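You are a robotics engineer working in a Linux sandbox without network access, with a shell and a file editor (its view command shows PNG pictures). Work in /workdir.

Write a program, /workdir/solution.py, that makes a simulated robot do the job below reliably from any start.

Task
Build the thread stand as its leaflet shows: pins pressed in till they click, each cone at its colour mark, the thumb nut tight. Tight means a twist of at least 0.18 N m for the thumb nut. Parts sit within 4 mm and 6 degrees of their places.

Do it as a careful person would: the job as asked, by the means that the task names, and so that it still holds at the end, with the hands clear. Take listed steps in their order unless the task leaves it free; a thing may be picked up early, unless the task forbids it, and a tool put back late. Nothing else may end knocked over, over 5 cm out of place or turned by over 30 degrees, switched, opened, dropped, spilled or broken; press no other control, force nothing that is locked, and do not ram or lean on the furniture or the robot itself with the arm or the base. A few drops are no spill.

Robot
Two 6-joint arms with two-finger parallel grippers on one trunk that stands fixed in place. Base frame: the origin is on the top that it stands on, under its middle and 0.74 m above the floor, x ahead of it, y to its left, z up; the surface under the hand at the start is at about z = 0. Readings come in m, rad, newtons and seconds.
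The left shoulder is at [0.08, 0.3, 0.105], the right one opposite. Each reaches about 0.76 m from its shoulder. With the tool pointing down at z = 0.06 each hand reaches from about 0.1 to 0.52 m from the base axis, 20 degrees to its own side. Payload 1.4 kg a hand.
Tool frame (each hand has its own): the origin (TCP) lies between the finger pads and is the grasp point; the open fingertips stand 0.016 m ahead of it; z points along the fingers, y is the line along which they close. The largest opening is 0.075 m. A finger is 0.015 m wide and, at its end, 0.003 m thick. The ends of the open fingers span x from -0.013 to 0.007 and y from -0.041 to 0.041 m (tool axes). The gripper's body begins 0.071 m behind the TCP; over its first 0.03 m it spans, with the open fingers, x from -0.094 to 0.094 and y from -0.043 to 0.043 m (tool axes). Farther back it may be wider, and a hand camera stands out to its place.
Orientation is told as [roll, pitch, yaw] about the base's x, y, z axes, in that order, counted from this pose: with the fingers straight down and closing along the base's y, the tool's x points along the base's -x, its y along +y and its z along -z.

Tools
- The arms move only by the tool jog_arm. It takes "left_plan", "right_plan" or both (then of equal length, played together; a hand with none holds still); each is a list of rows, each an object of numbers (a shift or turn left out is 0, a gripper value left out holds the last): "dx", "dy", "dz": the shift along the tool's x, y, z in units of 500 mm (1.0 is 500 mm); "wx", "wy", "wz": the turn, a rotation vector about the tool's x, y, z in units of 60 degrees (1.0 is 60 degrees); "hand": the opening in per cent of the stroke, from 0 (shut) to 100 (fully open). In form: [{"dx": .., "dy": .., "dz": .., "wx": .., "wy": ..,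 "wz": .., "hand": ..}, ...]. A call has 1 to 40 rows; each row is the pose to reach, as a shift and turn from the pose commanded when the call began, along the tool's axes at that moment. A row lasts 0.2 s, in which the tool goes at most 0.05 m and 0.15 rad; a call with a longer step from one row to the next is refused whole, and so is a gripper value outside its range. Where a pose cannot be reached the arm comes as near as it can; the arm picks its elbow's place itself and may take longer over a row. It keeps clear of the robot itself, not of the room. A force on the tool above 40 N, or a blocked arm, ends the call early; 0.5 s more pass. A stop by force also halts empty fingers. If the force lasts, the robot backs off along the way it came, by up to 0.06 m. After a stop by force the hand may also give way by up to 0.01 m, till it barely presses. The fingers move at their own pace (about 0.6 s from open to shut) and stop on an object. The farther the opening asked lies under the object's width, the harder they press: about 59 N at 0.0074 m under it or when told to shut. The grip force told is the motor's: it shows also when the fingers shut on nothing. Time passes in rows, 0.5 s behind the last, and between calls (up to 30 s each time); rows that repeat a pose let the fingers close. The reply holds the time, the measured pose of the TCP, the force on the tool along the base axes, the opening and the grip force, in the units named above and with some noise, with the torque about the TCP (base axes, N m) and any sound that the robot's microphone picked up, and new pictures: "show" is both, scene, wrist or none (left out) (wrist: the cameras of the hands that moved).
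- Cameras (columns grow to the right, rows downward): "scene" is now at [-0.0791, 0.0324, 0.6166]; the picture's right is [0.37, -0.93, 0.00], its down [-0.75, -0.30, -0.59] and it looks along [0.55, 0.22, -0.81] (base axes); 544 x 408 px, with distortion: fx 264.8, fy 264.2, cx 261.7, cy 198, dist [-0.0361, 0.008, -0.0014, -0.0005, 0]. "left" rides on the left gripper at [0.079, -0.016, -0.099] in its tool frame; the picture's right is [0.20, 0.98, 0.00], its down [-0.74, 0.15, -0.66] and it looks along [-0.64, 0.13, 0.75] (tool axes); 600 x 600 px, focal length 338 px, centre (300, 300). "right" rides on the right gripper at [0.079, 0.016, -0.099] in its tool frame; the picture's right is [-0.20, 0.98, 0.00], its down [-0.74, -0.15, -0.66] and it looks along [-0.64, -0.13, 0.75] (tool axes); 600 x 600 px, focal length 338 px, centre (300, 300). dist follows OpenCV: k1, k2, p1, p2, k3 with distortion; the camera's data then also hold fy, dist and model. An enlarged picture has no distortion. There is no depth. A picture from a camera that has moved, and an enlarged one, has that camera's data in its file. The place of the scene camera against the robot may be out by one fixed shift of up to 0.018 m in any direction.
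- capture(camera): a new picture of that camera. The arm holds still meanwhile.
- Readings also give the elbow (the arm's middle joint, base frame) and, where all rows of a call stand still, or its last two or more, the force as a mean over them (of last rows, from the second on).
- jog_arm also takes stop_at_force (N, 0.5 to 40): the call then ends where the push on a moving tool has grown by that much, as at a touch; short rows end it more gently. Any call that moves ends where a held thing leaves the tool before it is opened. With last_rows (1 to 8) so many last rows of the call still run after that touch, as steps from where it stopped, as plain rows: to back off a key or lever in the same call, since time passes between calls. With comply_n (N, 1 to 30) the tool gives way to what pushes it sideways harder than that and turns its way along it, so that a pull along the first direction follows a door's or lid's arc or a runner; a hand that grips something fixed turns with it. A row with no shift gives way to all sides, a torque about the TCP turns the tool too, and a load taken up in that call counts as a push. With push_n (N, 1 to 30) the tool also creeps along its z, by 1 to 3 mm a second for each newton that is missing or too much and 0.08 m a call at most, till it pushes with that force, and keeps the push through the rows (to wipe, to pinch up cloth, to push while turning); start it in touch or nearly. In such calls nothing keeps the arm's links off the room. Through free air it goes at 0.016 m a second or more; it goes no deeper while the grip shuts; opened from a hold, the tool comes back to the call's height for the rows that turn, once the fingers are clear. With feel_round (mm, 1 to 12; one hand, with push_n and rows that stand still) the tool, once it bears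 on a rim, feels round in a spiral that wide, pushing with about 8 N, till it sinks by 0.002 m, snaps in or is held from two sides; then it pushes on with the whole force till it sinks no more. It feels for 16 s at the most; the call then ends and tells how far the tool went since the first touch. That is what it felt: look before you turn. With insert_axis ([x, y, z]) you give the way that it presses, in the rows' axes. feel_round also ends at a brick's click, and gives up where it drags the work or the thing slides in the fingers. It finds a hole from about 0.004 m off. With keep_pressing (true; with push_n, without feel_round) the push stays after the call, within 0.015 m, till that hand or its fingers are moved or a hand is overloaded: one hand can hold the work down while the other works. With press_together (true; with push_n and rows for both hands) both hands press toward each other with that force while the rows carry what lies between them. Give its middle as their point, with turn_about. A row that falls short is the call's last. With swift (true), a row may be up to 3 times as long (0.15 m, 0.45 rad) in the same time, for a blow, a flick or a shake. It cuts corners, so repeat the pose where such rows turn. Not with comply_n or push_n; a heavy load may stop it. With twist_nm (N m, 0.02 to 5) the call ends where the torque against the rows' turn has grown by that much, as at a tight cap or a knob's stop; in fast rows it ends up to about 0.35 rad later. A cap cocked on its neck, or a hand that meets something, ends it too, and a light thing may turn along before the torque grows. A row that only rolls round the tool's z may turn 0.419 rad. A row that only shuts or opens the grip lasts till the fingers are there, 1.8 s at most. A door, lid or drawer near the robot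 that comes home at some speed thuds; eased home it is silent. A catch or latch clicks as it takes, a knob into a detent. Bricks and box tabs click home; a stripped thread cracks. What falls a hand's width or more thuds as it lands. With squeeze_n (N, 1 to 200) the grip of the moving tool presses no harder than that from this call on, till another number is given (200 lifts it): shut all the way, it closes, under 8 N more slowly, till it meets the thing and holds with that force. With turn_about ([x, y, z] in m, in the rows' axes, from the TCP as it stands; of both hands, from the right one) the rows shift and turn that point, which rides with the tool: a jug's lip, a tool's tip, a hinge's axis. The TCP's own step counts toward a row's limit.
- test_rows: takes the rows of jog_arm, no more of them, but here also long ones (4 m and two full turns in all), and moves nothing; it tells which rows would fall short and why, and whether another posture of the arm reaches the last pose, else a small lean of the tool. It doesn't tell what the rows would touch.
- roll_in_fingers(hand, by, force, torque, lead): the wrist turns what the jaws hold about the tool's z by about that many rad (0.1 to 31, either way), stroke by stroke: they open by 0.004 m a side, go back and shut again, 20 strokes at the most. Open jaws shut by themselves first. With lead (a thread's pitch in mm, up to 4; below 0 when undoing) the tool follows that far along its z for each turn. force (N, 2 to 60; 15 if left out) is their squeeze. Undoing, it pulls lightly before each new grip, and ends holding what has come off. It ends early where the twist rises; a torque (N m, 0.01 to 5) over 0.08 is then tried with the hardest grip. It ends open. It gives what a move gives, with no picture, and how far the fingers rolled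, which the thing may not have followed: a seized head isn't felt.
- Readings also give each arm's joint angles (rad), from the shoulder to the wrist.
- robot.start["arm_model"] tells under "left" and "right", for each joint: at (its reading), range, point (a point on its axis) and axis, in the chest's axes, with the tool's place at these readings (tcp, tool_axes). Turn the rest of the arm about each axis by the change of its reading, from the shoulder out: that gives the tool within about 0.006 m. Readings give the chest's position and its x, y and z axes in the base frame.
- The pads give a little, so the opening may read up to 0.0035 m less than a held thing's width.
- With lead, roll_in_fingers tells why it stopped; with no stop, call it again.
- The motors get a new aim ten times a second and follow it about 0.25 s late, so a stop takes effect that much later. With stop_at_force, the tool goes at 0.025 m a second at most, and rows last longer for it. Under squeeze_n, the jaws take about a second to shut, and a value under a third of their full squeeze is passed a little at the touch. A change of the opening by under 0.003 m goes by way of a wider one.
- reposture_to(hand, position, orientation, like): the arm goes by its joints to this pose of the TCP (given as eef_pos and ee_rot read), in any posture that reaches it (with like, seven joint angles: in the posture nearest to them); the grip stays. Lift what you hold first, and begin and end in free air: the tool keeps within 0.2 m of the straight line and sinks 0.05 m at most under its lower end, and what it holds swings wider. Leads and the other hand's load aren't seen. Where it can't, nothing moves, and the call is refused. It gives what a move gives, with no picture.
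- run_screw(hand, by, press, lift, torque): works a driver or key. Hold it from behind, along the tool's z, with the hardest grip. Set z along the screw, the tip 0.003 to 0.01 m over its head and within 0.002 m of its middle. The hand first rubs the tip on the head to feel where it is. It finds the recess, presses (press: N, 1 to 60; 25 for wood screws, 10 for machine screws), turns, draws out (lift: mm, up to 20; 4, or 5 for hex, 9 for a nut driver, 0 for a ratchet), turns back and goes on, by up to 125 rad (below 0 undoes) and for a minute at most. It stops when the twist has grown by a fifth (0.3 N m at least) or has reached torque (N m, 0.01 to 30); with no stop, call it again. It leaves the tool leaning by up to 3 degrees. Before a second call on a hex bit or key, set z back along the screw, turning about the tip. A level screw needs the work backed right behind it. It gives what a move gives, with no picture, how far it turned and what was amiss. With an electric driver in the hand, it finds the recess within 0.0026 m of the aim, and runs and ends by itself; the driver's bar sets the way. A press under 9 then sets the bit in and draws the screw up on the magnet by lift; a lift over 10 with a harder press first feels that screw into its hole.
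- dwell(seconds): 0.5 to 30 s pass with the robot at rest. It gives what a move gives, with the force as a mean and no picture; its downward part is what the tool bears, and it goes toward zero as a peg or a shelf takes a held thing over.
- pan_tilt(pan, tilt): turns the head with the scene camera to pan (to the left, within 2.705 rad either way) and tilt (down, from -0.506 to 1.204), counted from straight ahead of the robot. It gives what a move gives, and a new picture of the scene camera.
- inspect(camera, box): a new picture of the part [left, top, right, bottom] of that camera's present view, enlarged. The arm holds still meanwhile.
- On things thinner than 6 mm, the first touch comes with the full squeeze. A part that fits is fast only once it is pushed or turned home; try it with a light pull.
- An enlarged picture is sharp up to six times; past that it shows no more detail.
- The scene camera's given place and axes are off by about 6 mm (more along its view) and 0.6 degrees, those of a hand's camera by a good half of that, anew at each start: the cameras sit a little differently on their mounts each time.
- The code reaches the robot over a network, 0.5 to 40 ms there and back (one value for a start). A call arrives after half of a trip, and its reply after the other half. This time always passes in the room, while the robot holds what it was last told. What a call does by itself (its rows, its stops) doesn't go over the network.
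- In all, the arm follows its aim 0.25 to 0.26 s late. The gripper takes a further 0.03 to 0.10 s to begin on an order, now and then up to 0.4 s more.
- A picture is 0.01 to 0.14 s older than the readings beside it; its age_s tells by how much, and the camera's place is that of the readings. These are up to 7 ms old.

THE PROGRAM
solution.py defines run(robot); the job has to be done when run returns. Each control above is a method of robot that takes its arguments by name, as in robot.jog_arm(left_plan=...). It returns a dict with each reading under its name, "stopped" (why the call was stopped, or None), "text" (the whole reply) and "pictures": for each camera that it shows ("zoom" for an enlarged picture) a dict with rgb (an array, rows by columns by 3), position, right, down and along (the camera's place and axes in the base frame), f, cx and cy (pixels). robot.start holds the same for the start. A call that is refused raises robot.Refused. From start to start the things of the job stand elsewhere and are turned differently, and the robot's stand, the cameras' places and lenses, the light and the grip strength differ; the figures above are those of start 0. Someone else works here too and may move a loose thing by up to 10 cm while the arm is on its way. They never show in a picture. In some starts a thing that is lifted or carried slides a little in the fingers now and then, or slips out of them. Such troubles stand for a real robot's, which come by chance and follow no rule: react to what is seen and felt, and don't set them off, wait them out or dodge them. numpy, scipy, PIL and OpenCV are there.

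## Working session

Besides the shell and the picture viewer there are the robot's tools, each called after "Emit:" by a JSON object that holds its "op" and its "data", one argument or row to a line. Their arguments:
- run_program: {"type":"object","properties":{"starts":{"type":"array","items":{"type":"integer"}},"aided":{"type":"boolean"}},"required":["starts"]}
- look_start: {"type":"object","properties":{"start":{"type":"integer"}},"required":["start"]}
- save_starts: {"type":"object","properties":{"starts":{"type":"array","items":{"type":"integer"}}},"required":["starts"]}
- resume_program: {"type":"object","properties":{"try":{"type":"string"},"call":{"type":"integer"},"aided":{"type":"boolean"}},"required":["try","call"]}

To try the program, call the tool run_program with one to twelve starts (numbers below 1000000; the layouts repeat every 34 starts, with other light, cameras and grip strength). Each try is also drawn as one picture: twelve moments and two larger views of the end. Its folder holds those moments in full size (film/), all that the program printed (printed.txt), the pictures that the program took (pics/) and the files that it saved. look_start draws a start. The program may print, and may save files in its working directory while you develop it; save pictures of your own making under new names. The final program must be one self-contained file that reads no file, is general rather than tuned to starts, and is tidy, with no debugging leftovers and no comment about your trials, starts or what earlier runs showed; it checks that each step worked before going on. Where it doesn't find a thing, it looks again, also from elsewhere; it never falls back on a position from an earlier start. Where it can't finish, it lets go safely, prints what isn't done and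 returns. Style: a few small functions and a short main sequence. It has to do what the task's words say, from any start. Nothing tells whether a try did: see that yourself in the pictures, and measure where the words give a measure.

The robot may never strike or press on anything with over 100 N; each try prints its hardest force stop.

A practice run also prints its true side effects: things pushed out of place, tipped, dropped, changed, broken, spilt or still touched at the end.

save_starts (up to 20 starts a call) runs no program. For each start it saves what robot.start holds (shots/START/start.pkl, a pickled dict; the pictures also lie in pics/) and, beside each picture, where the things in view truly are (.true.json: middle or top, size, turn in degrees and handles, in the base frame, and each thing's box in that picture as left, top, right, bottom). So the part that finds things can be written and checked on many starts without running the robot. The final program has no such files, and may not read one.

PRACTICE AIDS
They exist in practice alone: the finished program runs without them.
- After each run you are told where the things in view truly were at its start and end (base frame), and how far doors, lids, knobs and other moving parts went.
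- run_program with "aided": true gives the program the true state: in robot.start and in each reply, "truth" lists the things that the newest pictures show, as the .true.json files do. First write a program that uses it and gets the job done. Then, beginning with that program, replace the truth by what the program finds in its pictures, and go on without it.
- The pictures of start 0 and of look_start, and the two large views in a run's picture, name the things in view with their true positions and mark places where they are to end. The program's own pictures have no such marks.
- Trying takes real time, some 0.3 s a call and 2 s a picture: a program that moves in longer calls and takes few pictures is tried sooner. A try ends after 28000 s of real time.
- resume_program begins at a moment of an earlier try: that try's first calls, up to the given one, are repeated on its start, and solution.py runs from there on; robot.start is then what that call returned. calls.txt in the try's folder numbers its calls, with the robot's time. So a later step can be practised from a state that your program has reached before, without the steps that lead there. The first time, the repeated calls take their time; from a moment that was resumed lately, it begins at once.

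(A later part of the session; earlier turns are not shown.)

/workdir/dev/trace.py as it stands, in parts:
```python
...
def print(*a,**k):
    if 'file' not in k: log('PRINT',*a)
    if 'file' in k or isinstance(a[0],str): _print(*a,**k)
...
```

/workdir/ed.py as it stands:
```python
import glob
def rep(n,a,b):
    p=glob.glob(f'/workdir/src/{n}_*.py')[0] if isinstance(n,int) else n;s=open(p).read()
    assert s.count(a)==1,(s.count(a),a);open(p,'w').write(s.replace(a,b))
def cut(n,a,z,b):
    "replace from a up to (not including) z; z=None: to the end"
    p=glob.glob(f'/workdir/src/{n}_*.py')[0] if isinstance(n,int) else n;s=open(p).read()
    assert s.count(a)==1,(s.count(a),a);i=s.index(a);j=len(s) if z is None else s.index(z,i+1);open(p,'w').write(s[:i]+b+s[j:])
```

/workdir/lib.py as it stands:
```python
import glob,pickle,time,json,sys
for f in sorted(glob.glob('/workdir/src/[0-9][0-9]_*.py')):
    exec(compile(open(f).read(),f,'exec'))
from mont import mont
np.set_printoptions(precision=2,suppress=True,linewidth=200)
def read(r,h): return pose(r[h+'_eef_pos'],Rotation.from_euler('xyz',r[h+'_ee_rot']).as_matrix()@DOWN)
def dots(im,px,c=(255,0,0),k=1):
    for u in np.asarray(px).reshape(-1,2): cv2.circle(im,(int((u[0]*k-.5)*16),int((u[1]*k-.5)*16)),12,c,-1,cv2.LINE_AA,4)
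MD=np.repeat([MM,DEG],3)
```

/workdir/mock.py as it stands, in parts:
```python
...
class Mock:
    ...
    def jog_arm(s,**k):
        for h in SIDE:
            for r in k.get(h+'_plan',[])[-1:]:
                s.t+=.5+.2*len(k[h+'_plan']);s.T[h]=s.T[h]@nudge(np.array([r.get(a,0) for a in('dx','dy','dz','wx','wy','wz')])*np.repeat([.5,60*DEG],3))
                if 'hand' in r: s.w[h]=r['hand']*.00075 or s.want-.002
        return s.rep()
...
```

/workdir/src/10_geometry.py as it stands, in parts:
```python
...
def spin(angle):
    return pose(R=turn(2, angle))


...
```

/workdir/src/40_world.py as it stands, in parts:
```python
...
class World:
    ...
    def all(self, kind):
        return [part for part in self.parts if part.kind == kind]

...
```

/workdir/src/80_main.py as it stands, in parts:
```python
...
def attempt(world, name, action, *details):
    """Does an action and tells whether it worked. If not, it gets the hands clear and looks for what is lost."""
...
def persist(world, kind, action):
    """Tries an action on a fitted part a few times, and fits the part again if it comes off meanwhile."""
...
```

```bash
cd /workdir && cat dev/trace.py dev/top.py && cat sm.sh lg.sh mk.sh
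```

```text
# ---- development tracing (not part of the final program)
import pickle,time,os,traceback
np.set_printoptions(precision=1,suppress=True,linewidth=250)
LOG=open('log.txt','w');MD=np.repeat([MM,DEG],3);os.makedirs('ov',exist_ok=True)
FITS=open('fits.pkl','wb')
ST=dict(clock=0,n=0,truth={},reply=None)
def log(*a): print('%6.1f'%ST['clock'],*a,file=LOG,flush=True)
_note=World.note
def note(s,r):
    ST['clock']=r['clock'];ST['reply']=r
    for k in r:
        if not k.startswith(('left_','right_')) and 'allow a turn' not in k and k not in('clock','text','pictures','truth','chest position','chest axes','head pan, tilt','arm_model') and r[k]: log('  !',k,r[k])
    if r['clock']>2300: raise RuntimeError('too long')
    return _note(s,r)
World.note=note
def overlay(W,v,p,c,rows=None):
    if not hasattr(v,'ov'): v.ov=(255*(np.arange(256)/255)**.75).astype('u1')[v.rgb]
    P=W.belief.where(p,v.joints);T=inv(W.belief.camera(v))@P;rows=p.edges(inv(T)[:3,3]);rows=rows[W.in_sight(v,p)(carry(P,rows[:,:3]))]
    for u in v.pixels(carry(T,rows[:,:3])): cv2.circle(v.ov,(int((u[0]-.5)*16),int((u[1]-.5)*16)),10,c,-1,cv2.LINE_AA,4)
    cv2.imwrite('ov/%03d.jpg'%v.id,v.ov[...,::-1],[1,92]);return len(rows)
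_measure=World.measure
def measure(s,v,p,*a,**k):
    rel=lambda:inv(s.belief.camera(v))@s.belief.where(p,v.joints)@pose(p.middle)
    T0=rel();sh=_measure(s,v,p,*a,**k)
    if sh is not None or not ST.get('quiet'):
        n=overlay(s,v,p,(0,255,0) if (sh or 0)>=.5 else (255,0,0));log(f'  see#{v.id} {v.name} {p.name} share {sh or 0:.2f} of {n} d',six(inv(T0)@rel())/MD)
    if sh and sh>.4: pickle.dump((v.id,v.name,v.f,v.centre,p.kind,p.colour,rel()@pose(-p.middle),sh),FITS);FITS.flush()
    return sh
World.measure=measure
def traced_call(owner,name):
    f=owner[name] if isinstance(owner,dict) else getattr(owner,name)
    def g(*a,**k):
        log(name,*[x.name if isinstance(x,Part) else x.hand if isinstance(x,Arm) else x for x in a if isinstance(x,(Part,Arm,str))])
        try: return f(*a,**k)
        except Failed as e: log(' FAIL in',name,e);raise
    if isinstance(owner,dict): owner[name]=g
    else: setattr(owner,name,g)
_slide=Arm.slide
def slide(s,T,*a,**k):
    m=s.miss(T);_slide(s,T,*a,**k);log('  slide',m/MM,'miss',s.miss(T)/MM,'lead',(s.command-s.q)*1e3,'F',np.array(ST['reply'][s.hand+'_ft_force']),'w %.1f'%(s.width*1e3))
Arm.slide=slide
_push=Arm.push
def push(s,T,F,*a,**k):
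    _push(s,T,F,*a,**k);r=ST['reply'];w=np.r_[r[s.hand+'_ft_force'],r[s.hand+'_ft_torque']]
    log('  push',F,'miss',s.miss(T)/MM,'lead',(s.command-s.q)*1e3,'F',w[:3],'tau*10',jacobian(s.hand,s.q).T@w*10)
Arm.push=push
_shut=Arm.shut
def shut(s,f): _shut(s,f);log('  shut w %.1f'%(s.width*1e3),ST['reply'][s.hand+'_finger_force'])
Arm.shut=shut
traced_call(Arm,'travel')
for n in 'take reach_for grasp fit by_hand by_table put_down find get_ready read_marks advance get_clear tighten search do_step watch square_up'.split():
    if n in globals(): traced_call(globals(),n)
_vi=View.__init__
def vi(s,name,picture,*a,**k): _vi(s,name,picture,*a,**k);s.picture=picture
View.__init__=vi

for n in 'hover aim enter lower let_go'.split(): traced_call(Fitting,n)
_app=Arm.approach
def approach(s,st,T,*a,**k):
    _app(s,st,T,*a,**k);log('  approach miss',s.miss(T)/MM,'lead',(s.command-s.q)*1e3)
Arm.approach=approach
_look=Fitting.look
def look(s,*c): _look(s,*c);log('  offset',s.seat.offset(s.part)/MM,'rot',six(inv(s.seat.at()@s.turned)@s.world.where(s.part))[3:]/DEG,true_of(s.world,s.part if s.part.kind!='nut' else s.seat.support))
Fitting.look=look
_fpush=Fitting.push
def fpush(s,f): _fpush(s,f);log('  height %.1f'%(s.height/MM))
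Fitting.push=fpush
TN={'dish':'cone dish','holder':'cone holder','pin':'spool pin','mast':'steel mast','bar':'thread guide bar','nut':'thumb nut','base':'thread stand base'}
def true_of(W,p):
    c=[t for t in ST['truth'] if (p.colour or '') in t['name'] and p.kind in t['name'].split()[-1]]
    if not c: return ''
    m=point(W.where(p),{'pin':(0,0,.048),'dish':(0,0,.0065),'holder':(0,0,.02),'cone':(0,0,.055),'mast':(0,0,.1125),'bar':(0,0,.004),'nut':(0,0,.0075),'base':(0,-.008,.0175)}[p.kind])
    t=min(c,key=lambda t:norm(m-t['centre']));return 'TRUE %s tilt %s yaw %s est-true %s'%(np.array(t['centre'])/MM,t.get('tilt'),t.get('yaw'),(m-t['centre'])/MM)
class Spy:
    def __init__(s,r): s.r=r;s.start=r.start;s.Refused=r.Refused;s.n=0
    def __getattr__(s,k):
        def f(**a):
            r=getattr(s.r,k)(**a);s.n+=1;ST['clock']=r.get('clock',ST['clock'])
            if r.get('truth'): ST['truth']=[t for t in (r['truth'] if isinstance(r['truth'],list) else r['truth'].get('things',[])) if 'centre' in t]
            return r
        return f
_lg=Fitting.let_go
def let_go(s):
    try: _lg(s)
    finally:
        if s.part in s.world.parts: log('  SEATED',s.part.name,s.seat.offset(s.part)/MM,true_of(s.world,s.part))
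Fitting.let_go=let_go
_confirm=confirm
def confirm(W,v,p,l):
    r=_confirm(W,v,p,l)
    if r and p.kind in TN or r and p.colour: log('  FOUND',p.name,W.middle(p)/MM,'tilt %.0f'%(tilt(W.where(p))/DEG),true_of(W,p))
    return r
_print=print
def print(*a,**k):
    if 'file' not in k: log('PRINT',*a)
    if 'file' in k or isinstance(a[0],str): _print(*a,**k)
_run=run
def run(robot):
    try: _run(Spy(robot))
    except RuntimeError as e: _print(e)
    except Exception: _print(traceback.format_exc()[-1200:])
    _print('clock %.0f'%ST['clock'])
_gc=get_clear
def get_clear(W):
    ST['troubles']=ST.get('troubles',0)+1
    if ST['troubles']>ST.get('most',7): raise RuntimeError('enough')
    _gc(W)
_wl=World.look
def wlook(W,*a,**k):
    v=_wl(W,*a,**k);ST['n']+=1;v.id=ST['n'];B=W.belief;ix=lambda p:W.kit.index(p) if isinstance(p,Part) else p
    cv2.imwrite('ov/%03d_raw.jpg'%v.id,v.rgb[...,::-1],[1,97,cv2.IMWRITE_JPEG_SAMPLING_FACTOR,cv2.IMWRITE_JPEG_SAMPLING_FACTOR_444]);bare=lambda P:{k:(x if k!='rgb' else x.shape) for k,x in P.items()}
    L=np.linalg.cholesky(B.P+1e-13*np.eye(len(B.P)))
    pickle.dump(dict(name=v.name,pic=bare(v.picture),pics={k:bare(x) for k,x in W.pictures.items()},joints=W.joints,widths=W.widths,mounts=W.mounts,x=B.x,L=L[np.tril_indices(len(L))].astype('f4'),slots={ix(k):x for k,x in B.slots.items()},last=B.last_seen_from,
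        parts=[ix(p) for p in W.parts],kit=[(ix(p.parent),p.anchor,p.astray,p.fitted) for p in W.kit]),open('ov/%03d.pkl'%v.id,'wb'))
    return v
World.look=wlook

def tops(): return [(t['name'][-4:],t['yaw'],t['tilt']) for t in ST['truth'] if t['name'][-4:] in(' bar','mast','base',' nut')]
_sw=swing
def swing(arm,ax,h,an,**k):
    r=_sw(arm,ax,h,an,**k)
    if an: log('  swing %.0f %.2f'%(an/DEG,r),tops(),'w %.1f'%(arm.width/MM))
    return r
_sq=square_up
def square_up(W):
    log('TIGHT',tops())
    try: _sq(W)
    finally: log('TIGHT squared %.1f'%(wrap(heading((inv(W.where(W.base))@W.where(W.all('bar')[0]))[:3,0]),np.pi)/DEG),tops())
#!/bin/bash
# short summary of a run
for r in "$@"; do echo "== $r"; awk '/ aim$/{n++} /SEATED/{sub(/TRUE.*tilt/,"t"); sub(/est-true.*/,""); sub(/SEATED/,"S"); print $0, "x" n; n=0} /PRINT [A-Z]| ! heard [^s]| ! stopped stopped|put_down|by_hand| ! .*reach|TIGHT/{print}' runs/$r/log.txt | sed 's/  */ /g; s/PRINT Trouble with the//; s/; the commanded.*//' | cut -c1-130; done
#!/bin/bash
# lg.sh RUN T0 T1 [grep -v pattern]
awk -v a=$2 -v b=$3 '$1>=a && $1<=b' runs/$1/log.txt | grep -v "${4:-@@@}" | grep -v " travel\| advance\|share 0.00 of [0-9] " | sed 's/lead \[[^]]*\]//; s/tau.*//; s/  */ /g; s/\[ /[/g; s/ \]/]/g' | cut -c1-150
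#!/bin/bash
cd /workdir; cat src/[0-9][0-9]_*.py "$@" > solution.py; python3 -c "import ast;ast.parse(open('solution.py').read())"; wc -l solution.py
```

```bash
cd /workdir && cat mock.py && cat src/45_arm.py
```

```text
# kinematic stand-in for the robot: checks planning on the true layouts
import lib,lay,copy,traceback,io,contextlib
from lib import *
from s1 import NAMES
class Mock:
    class Refused(Exception): pass
    def __init__(s,n):
        s.start=pickle.load(open(f'shots/{n}/start.pkl','rb'));s.T={h:read_pose(s.start,h) for h in SIDE};s.w={h:.075 for h in SIDE};s.t=0;s.want=0
    def rep(s):
        r=dict(stopped=None,heard='snap')
        for h in SIDE: r[h+'_eef_pos']=s.T[h][:3,3];r[h+'_ee_rot']=Rotation.from_matrix(s.T[h][:3,:3]@DOWN).as_euler('xyz');r[h+'_grip_width']=s.w[h]
        return r
    def reposture_to(s,**k): return s.rep()
    def jog_arm(s,**k):
        for h in SIDE:
            for r in k.get(h+'_plan',[])[-1:]:
                s.t+=.5+.2*len(k[h+'_plan']);s.T[h]=s.T[h]@nudge(np.array([r.get(a,0) for a in('dx','dy','dz','wx','wy','wz')])*np.repeat([.5,60*DEG],3))
                if 'hand' in r: s.w[h]=r['hand']*.00075 or s.want-.002
        return s.rep()
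def truth(n):
    T={(t['name'],tuple(t['centre'])):t for t in lay.things(n)}
    for f in glob.glob(f'runs/*_start{n}/out.pkl'):
        o=pickle.load(open(f,'rb'))
        for t in o.get('truth',[]) if isinstance(o,dict) else []:
            if not any(k[0]==t['name'] and norm(np.subtract(k[1],t['centre']))<.02 for k in T): T[t['name'],tuple(t['centre'])]=t
    return list(T.values())
def setup(n):
    R=Mock(n);W=World(R);T=truth(n);rng=np.random.default_rng(n);nm=lambda t:NAMES.get(t['name'],t['name'].replace('thread ',''))
    m=[t for t in T if nm(t)=='mast'][0]['centre'];ry=m[1]+.085;rx=m[0]-.11;e=[.1]*6;K=lambda k:[p for p in W.kit if p.name==k and p not in W.parts][0]
    rack=W.add(K('rack'),pose((rx,ry,0)),e);W.add(K('board'),pose((rx,ry+.65,0)),e)
    b=[t for t in T if nm(t)=='base'][0];W.add(W.base,pose([*b['centre'][:2],0],turn(2,b['yaw']*DEG))@pose((0,.008,0)),e)
    for p in RACK_PINS: W.add(K('pin'),pose(p),e,rack)
    W.add(K('mast'),pose(RACK_MAST,turn(2,np.pi/2)),e,rack);W.add(K('bar'),pose(RACK_BAR),e,rack)
    for t in T:
        if nm(t).split()[-1] in('cone','dish','holder','nut'):
            p=K(nm(t));Rm=turn(2,t['yaw']*DEG)@turn(0,t['tilt']*DEG*SIGN)
            W.add(p,pose(t['centre'],Rm)@pose(-p.middle),e)
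    for p in missing(W):
        for k in range(999):
            c=np.array([rx,ry+.65,0])+rng.normal(size=3)*[.025,.025,0] if p.kind=='nut' else np.array([rng.uniform(.15,.5),ry+rng.uniform(-.2,.2),0]) if p.kind=='holder' else np.array([rng.uniform(.3,.52),ry+rng.uniform(.6,.85),0])
            c[2]=ground(W,c)
            if distance(c+.008*UP,W.solids(*W.all('board'),rack))>.035 and (ground(W,c+.02*ring(8))==c[2]).all(): break
        W.add(p,pose(c),e)
    for h,a in W.arms.items(): R.T[h]=forward(h,PARKED[h]);W.note(R.rep());a.command=a.q.copy();a.leads={1:0*FRICTION,-1:0*FRICTION}
    return R,W
import os;SIGN=int(os.environ.get('SIGN',1))
def play(n):
    R,W=setup(n);ev=[]
    lib.sight=lambda w,c,p,b=None,*a:{e:1. for e in stack(b)+stack(p)}
    lib.read_marks=lambda w:list(THREAD);lib.screw_on=lambda f:(f.enter(),f.lower(),ev.append('sweep%.0f'%(ways_to_turn(W,f.part,f.arm.hand,f.seat.at(),.01)[2][0]/DEG)))
    def g(w,a,p,grip,gap): R.want=grip.width;ev.append(a.hand[0].upper()+(p.colour[0] if p.colour else p.kind[0]).lower()+'%.0f'%(np.arctan2(-grip.pose[2,0],-grip.pose[2,2])/DEG)+'n'*bool(gap<.01));return grasp(w,a,p,grip,gap)
    lib.grasp=g;lib.put_down=lambda *a:(put_down(*a),ev.append('PUT'));lib.by_hand=lambda *a:by_hand(*a) and not ev.append('HAND')
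    t0=time.time();out=io.StringIO()
    for k in STEPS:
        try:
            with contextlib.redirect_stdout(out): do_step(W,k)
        except Failed as e: ev.append('GIVEUP');break
    print(n,'%.0f/%.0fs'%(time.time()-t0,R.t),' '.join(ev),list(dict.fromkeys(l[17:] for l in out.getvalue().splitlines())) or '',flush=True);return W
if __name__=='__main__':
    FRICTION*=1e-3
    for n in sys.argv[1:]:
        try: play(int(n))
        except Exception: print(n,traceback.format_exc()[-700:])
# ---------------------------------------------------------------- moving an arm

FRICTION = np.array([7.5, 19, 21, 23, 17, 16]) * 1e-3
RUN_UP = np.array([12, 12, 12, 20, 20, 20]) * 1e-3
STIFFNESS = np.array([80, 80, 80, 10, 10, 10])
TUCKED = np.array([0, -0.6, 2.0, 1.42, 0, 0])
RAISED = np.array([0, 0.3, 0.85, 1.3, 0, 0])
PARKED = {hand: np.array([-0.5 * side, -0.7, 1.62, 0.5, 0, 1.5 * side]) for hand, side in SIDE.items()}
LINKS, FINGERS = len(LINK_RADII), 2 * len(FINGER_BALLS)
PADDING = np.repeat([0.012, 0, 0.004], [LINKS, FINGERS, len(BODY_BALLS) + len(CAMERA_BALLS)])


def ball_gaps(centres, radii, others, other_radii):
    squares = (centres ** 2).sum(-1)[..., None] + (others ** 2).sum(-1)[..., None, :]
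    squares -= 2 * centres @ np.swapaxes(others, -1, -2)
    return (np.sqrt(np.maximum(squares, 0)) - radii[:, None] - other_radii).min((-1, -2))


def clearance(world, hand, q, solids, width=None, load=None):
    """For many motor angles, how far the arm and its load keep from the solids, the table and the arm itself."""
    centres, radii = world.balls(hand, q, width, load)
    radii[:len(PADDING)] += PADDING
    outer, outer_radii = centres[:, 4:], radii[4:]
    gaps = np.min([distance(outer, solids), distance(outer, np.array(FEET[hand])) - 0.006, outer[..., 2]], axis=0) - outer_radii
    own = ball_gaps(centres[:, LINKS:], radii[LINKS:], centres[:, :7], LINK_RADII[:7]) - 0.004
    return np.minimum(gaps.min(-1), own)


def row_lengths(hand, path):
    """The steps of a path of joint angles, as shares of the longest row."""
    poses = forward(hand, path)
    steps = six(inv(poses[:-1]) @ poses[1:])
    return np.max([norm(steps[:, :3], axis=1) / 0.05, norm(steps[:, 3:], axis=1) / 0.15,
                   abs(np.diff(path, axis=0)).max(1) / 0.2], axis=0)


def subdivided(path, counts):
    counts = np.broadcast_to(counts, len(path) - 1)
    return np.vstack([path[:1]] + [np.linspace(a, b, n + 1)[1:] for a, b, n in zip(path, path[1:], counts)])


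def timed(hand, path, speed):
    """Joint angles row by row along a path, at a share of the top speed, with a soft start and end."""
    path = subdivided(np.array(path), 12)
    times = np.r_[0, np.cumsum(row_lengths(hand, path) / speed + 1e-9)]
    ticks = np.arange(int(min(times[-1] + 2.6, 2 * times[-1] + 1)))
    gone = np.r_[0, np.cumsum(np.minimum(np.minimum(ticks + 0.9, ticks[::-1] + 0.4) / 2, 1))]
    return np.transpose([np.interp(gone / gone[-1] * times[-1], times, joint) for joint in path.T])


def route(world, hand, start, goal, gaps):
    """Motor angles on a short free way from start to goal, by a road map whose roads are tested as they are needed."""
    ends = np.array([start, goal])
    end_gaps = gaps(ends)

    def free(a, b):
        path = np.linspace(a, b, int(3 * row_lengths(hand, np.linspace(a, b, 6)).sum()) + 4)
        eased = np.minimum(end_gaps - 0.002, 0.5 * end_gaps) + 0.03 * abs(path[:, None] - ends).max(-1)
        needed = np.minimum(eased.min(1), 0.022)
        return (leeway(path).min() > min(0.03, leeway(ends).min() - 0.01)
                and all((gaps(path[k::3]) > needed[k::3]).all() for k in range(3)))

    if free(start, goal):
        return ends
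    random = np.random.default_rng(0)
    raised = shifted(forward(hand, np.repeat(ends, 150, axis=0)), random.normal(0.05 * UP, 0.035, (300, 3)))
    middles = np.linspace(start, goal, 300) + random.normal(size=(300, 6)) * [0.3, 0.3, 0.3, 0.4, 0.3, 0.4]
    middles[:, 1:4] += random.random((300, 1)) * ([-0.1, 1.5, 0.9] - middles[:, 1:4])
    stops = np.vstack([inverse(hand, raised @ nudge(random.normal(size=(300, 6)) * np.repeat([0, 0.2], 3))), middles])
    stops = stops[leeway(stops) > 0.06]
    stops = np.vstack([ends, random.permutation(stops[gaps(stops) > 0.026])[:110]])
    costs = norm((stops[:, None] - stops) * [1.5, 1.5, 1.2, 1, 1, 1], axis=-1) ** 1.15 + 0.15
    tested = set()
    for _ in range(700):
        before, way = dijkstra(costs, indices=1, return_predecessors=True)[1], [0]
        while way[-1] > 1 or len(way) == 1:
            way.append(before[way[-1]])
        if way[-1] < 0:
            break
        for a, b in zip(way, way[1:]):
            if (a, b) not in tested and not free(stops[a], stops[b]):
                costs[a, b] = costs[b, a] = np.inf
                break
            tested.add((a, b))
        else:
            return stops[way]
    raise Failed(f"no free way for the {hand} arm")


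class Arm:
    """One arm. Its joints trail their command by their friction, so the command leads by what was last needed."""

    def __init__(self, world, hand):
        self.world, self.robot, self.hand = world, world.robot, hand
        self.command, self.leads = self.q.copy(), {-1: -FRICTION, 1: FRICTION}
        self.heard, self.twist = "", 0.0

    @property
    def q(self):
        return self.world.joints[self.hand]

    @property
    def tool(self):
        return self.world.tool(self.hand)

    @property
    def width(self):
        return self.world.widths[self.hand]

    @property
    def load(self):
        return next((part for part in self.world.parts if part.parent == self.hand), None)

    def jog(self, rows, **options):
        """Runs some rows, and tells why the arm was stopped, if it was."""
        try:
            reply = self.world.note(self.robot.jog_arm(**{self.hand + "_plan": rows}, **options))
        except self.robot.Refused as refusal:
            self.relax()
            raise Failed(f"a move of the {self.hand} arm was refused: {refusal}") from refusal
        self.heard += str(reply.get("heard") or "")
        self.twist = reply[self.hand + "_ft_torque"][2]
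        if reply["stopped"] or any("out of reach" in key for key in reply):
            self.relax()
        return reply["stopped"]

    def relax(self):
        """Makes the present pose the commanded one."""
        T = forward(self.hand, self.q)
        self.command = self.q.copy()
        try:
            angles = Rotation.from_matrix(T[:3, :3] @ DOWN).as_euler("xyz")
            self.world.note(self.robot.reposture_to(hand=self.hand, position=T[:3, 3].tolist(), orientation=angles.tolist()))
        except self.robot.Refused:
            pass

    def play(self, commands, **options):
        """Sends joint angles as rows, and fails where the arm is stopped."""
        path = np.vstack([self.command, np.clip(commands, LOWEST, HIGHEST)])
        path = subdivided(path, (row_lengths(self.hand, path) / 0.95).astype(int) + 1)[1:]
        for piece in np.array_split(path, (len(path) - 1) // 40 + 1):
            steps = six(inv(forward(self.hand, self.command)) @ forward(self.hand, piece)) / np.repeat([0.5, 60 * DEG], 3)
            self.command = piece[-1]
            reason = self.jog([dict(zip(("dx", "dy", "dz", "wx", "wy", "wz"), step)) for step in steps.tolist()], **options)
            if reason:
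                raise Stopped(reason.split(";")[0])

    def follow(self, *legs, learn=True, force=np.zeros(3), **options):
        """Follows legs (motor angles, speed) in one go. Each joint's command leads the way in which it last went."""
        path = [self.q]
        for stops, speed in legs:
            path += list(timed(self.hand, [path[-1], *stops], speed)[1:])
        ways, turned, commands = np.zeros(6, int), path[0], []
        for before, q in zip(path, path[1:]):
            turning = (abs(q - before) > 2e-4) & (np.sign(q - before) != ways)
            ways, turned = np.where(turning, np.sign(q - before), ways), np.where(turning, before, turned)
            lead = (self.leads[1] * (1 + ways) + self.leads[-1] * (1 - ways)) / 2 + self.bend(q, force, TIP)
            commands += [before + lead, q + lead] if turning.any() and abs(q - before).max() < 0.03 else [q + lead]
        self.play(commands, **options)
        for way in (-1, 1) if learn else ():
            lead = way * np.clip(way * (self.command - self.q), 0.2 * FRICTION, 2.3 * FRICTION)
            trust = np.clip(norm((forward(self.hand, path[-1]) - forward(self.hand, self.q))[:3, 3]) / 0.003, 0.5, 1)
            self.leads[way] = self.leads[way] + trust * (way * (path[-1] - turned) > 0.008) * (lead - self.leads[way])

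    def motors(self, T):
        q = self.world.belief.motors(self.hand, T)
        if leeway(q).min() < -0.01:
            raise Failed(f"out of the {self.hand} arm's reach")
        return q

    def slide(self, T, speed=0.25, **options):
        """Takes the tool straight to a pose."""
        self.follow((self.motors(between(self.tool, T, np.linspace(0, 1, 7)[1:])), speed), **options)

    def approach(self, start, T, speed=0.06, **options):
        """Goes straight from start to T, after a run-up that leaves every joint on a known side of its friction."""
        path = self.motors(between(start, T, np.linspace(0, 1, 7)))
        back = path[0] - np.where(path[1] - path[0] > -3e-4, RUN_UP, -RUN_UP)
        self.follow(([back], 0.2), (path[:1], 0.06), (path[1:], speed), **options)

    def miss(self, T, tip=(0, 0, 0)):
        return point(T, tip) - point(self.tool, tip)

    def travel(self, goal, opening=None):
        """Goes to motor angles round all that is in the way."""
        world, other, part = self.world, OTHER[self.hand], self.load
        solids, other_arm = world.solids(self.hand, part), world.balls(other, world.joints[other])
        load = part and np.c_[carry(world.belief.own(part), part.balls[:, :3]), part.balls[:, 3]]
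        bulky = np.r_[:LINKS, LINKS:len(other_arm[1]):4, -1]

        def gaps(q):
            apart = ball_gaps(*world.balls(self.hand, q, None, load), other_arm[0][bulky], other_arm[1][bulky] + 0.02)
            return np.minimum(apart, clearance(world, self.hand, q, solids, None, load))

        if abs(goal - self.q).max() > 0.03:
            self.follow((route(world, self.hand, self.q, goal, gaps)[1:], 0.65 if part else 0.85), learn=False)
        if abs(goal - self.q).max() > 0.04:
            self.relax()
        if abs(goal - self.q).max() > 0.12:
            raise Failed(f"the {self.hand} arm doesn't get there")
        if opening is not None and abs(opening - self.width) > 0.003:
            self.open(opening)

    def open(self, width):
        self.jog([{"hand": float(min(100 * width / STROKE, 100))}])

    def shut(self, force):
        self.jog([{"hand": 0}], squeeze_n=force)

    def withdraw(self, gap):
        """Opens the fingers by a gap and draws them back."""
        self.relax()
        self.open(self.width + 0.002 + gap)
        path = self.world.belief.motors(self.hand, between(self.tool, backed(self.tool), np.linspace(0, 1, 7)))
        self.follow((np.clip(path, LOWEST, HIGHEST), 0.2), learn=False)

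    def bend(self, q, force, tip):
        """How far the commands must lead for a force at a point of the tool's frame."""
        true = q + self.world.belief.joint_error(self.hand, q)
        return jacobian(self.hand, true).T @ np.r_[force, np.cross(forward(self.hand, true)[:3, :3] @ tip, force)] / STIFFNESS

    def push(self, T, force, tip, shakes=4):
        """Holds the tool at a pose and pushes with a force at a point of its frame, shaking the friction off."""
        aim = self.motors(T) + self.bend(self.motors(T), force, tip)
        shaking = np.outer((-1) ** np.arange(shakes), FRICTION * [1, 1, -1, 1, -1, 1]).repeat(2, axis=0)
        self.play(np.vstack([np.linspace(self.command, aim, 3 + int(norm(force) / 5))[1:], aim + shaking, aim]))


def use(world, hand):
    """An arm, after the other has gone out of its way."""
    other = world.arms[OTHER[hand]]
    if not other.load:
        other.travel(PARKED[other.hand])
    return world.arms[hand]


def park(world):
    for hand in sorted(SIDE, key=lambda hand: -world.tool(hand)[2, 3]):
        world.arms[hand].travel(PARKED[hand])
```

```bash
cd /workdir && export OMP_NUM_THREADS=1 OPENBLAS_NUM_THREADS=1 && python3 - <<'E'
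from ed import *
rep('mock.py',"r[h+'_grip_width']=s.w[h]\n","r[h+'_grip_width']=s.w[h];r[h+'_ft_torque']=[0,0,s.tw]\n")
rep('mock.py',"s.t=0;s.want=0","s.t=0;s.want=0;s.tw=0")
rep('mock.py',"    def jog_arm(s,**k):\n","    def jog_arm(s,**k):\n        if 'twist_nm' in k: s.tw+=.05\n")
rep('mock.py',"    print(n,'%.0f/%.0fs'","    else:\n        try:\n            with contextlib.redirect_stdout(out):\n                persist(W,'nut',tighten);b=W.all('bar')[0];b.anchor=b.anchor@spin(-.1);attempt(W,'bar',square_up)\n        except Failed as e: ev.append('GIVEUP')\n    print(n,'%.0f/%.0fs'")
E
timeout 500 python3 mock.py 0 3 2>&1 | cut -c1-600
```

```text
0 21/877s Lp30 Lp30 Rp40 Rp40 Ld24 Ld24 Ld24 Ld24 Lh24 Lh36 Lh36 Rh36 Lb72 Lr48 Lg36 Ly24 Rm60 Lb32 Ln38 ['nut: the nut sticks above the bar.', 'bar: the bar stays askew.']
3 24/873s Lp30 Lp40 Rp40 Rp30 Rd36 Ld24 Ld24 Ld24n Lh24 Lh36 Rh36 Rh36n Lb36 Lr36 Lg36 Ly36 Rm72 Rb16 Lb-0 HAND Ln38 ['nut: the nut sticks above the bar.', 'bar: the bar stays askew.']
```

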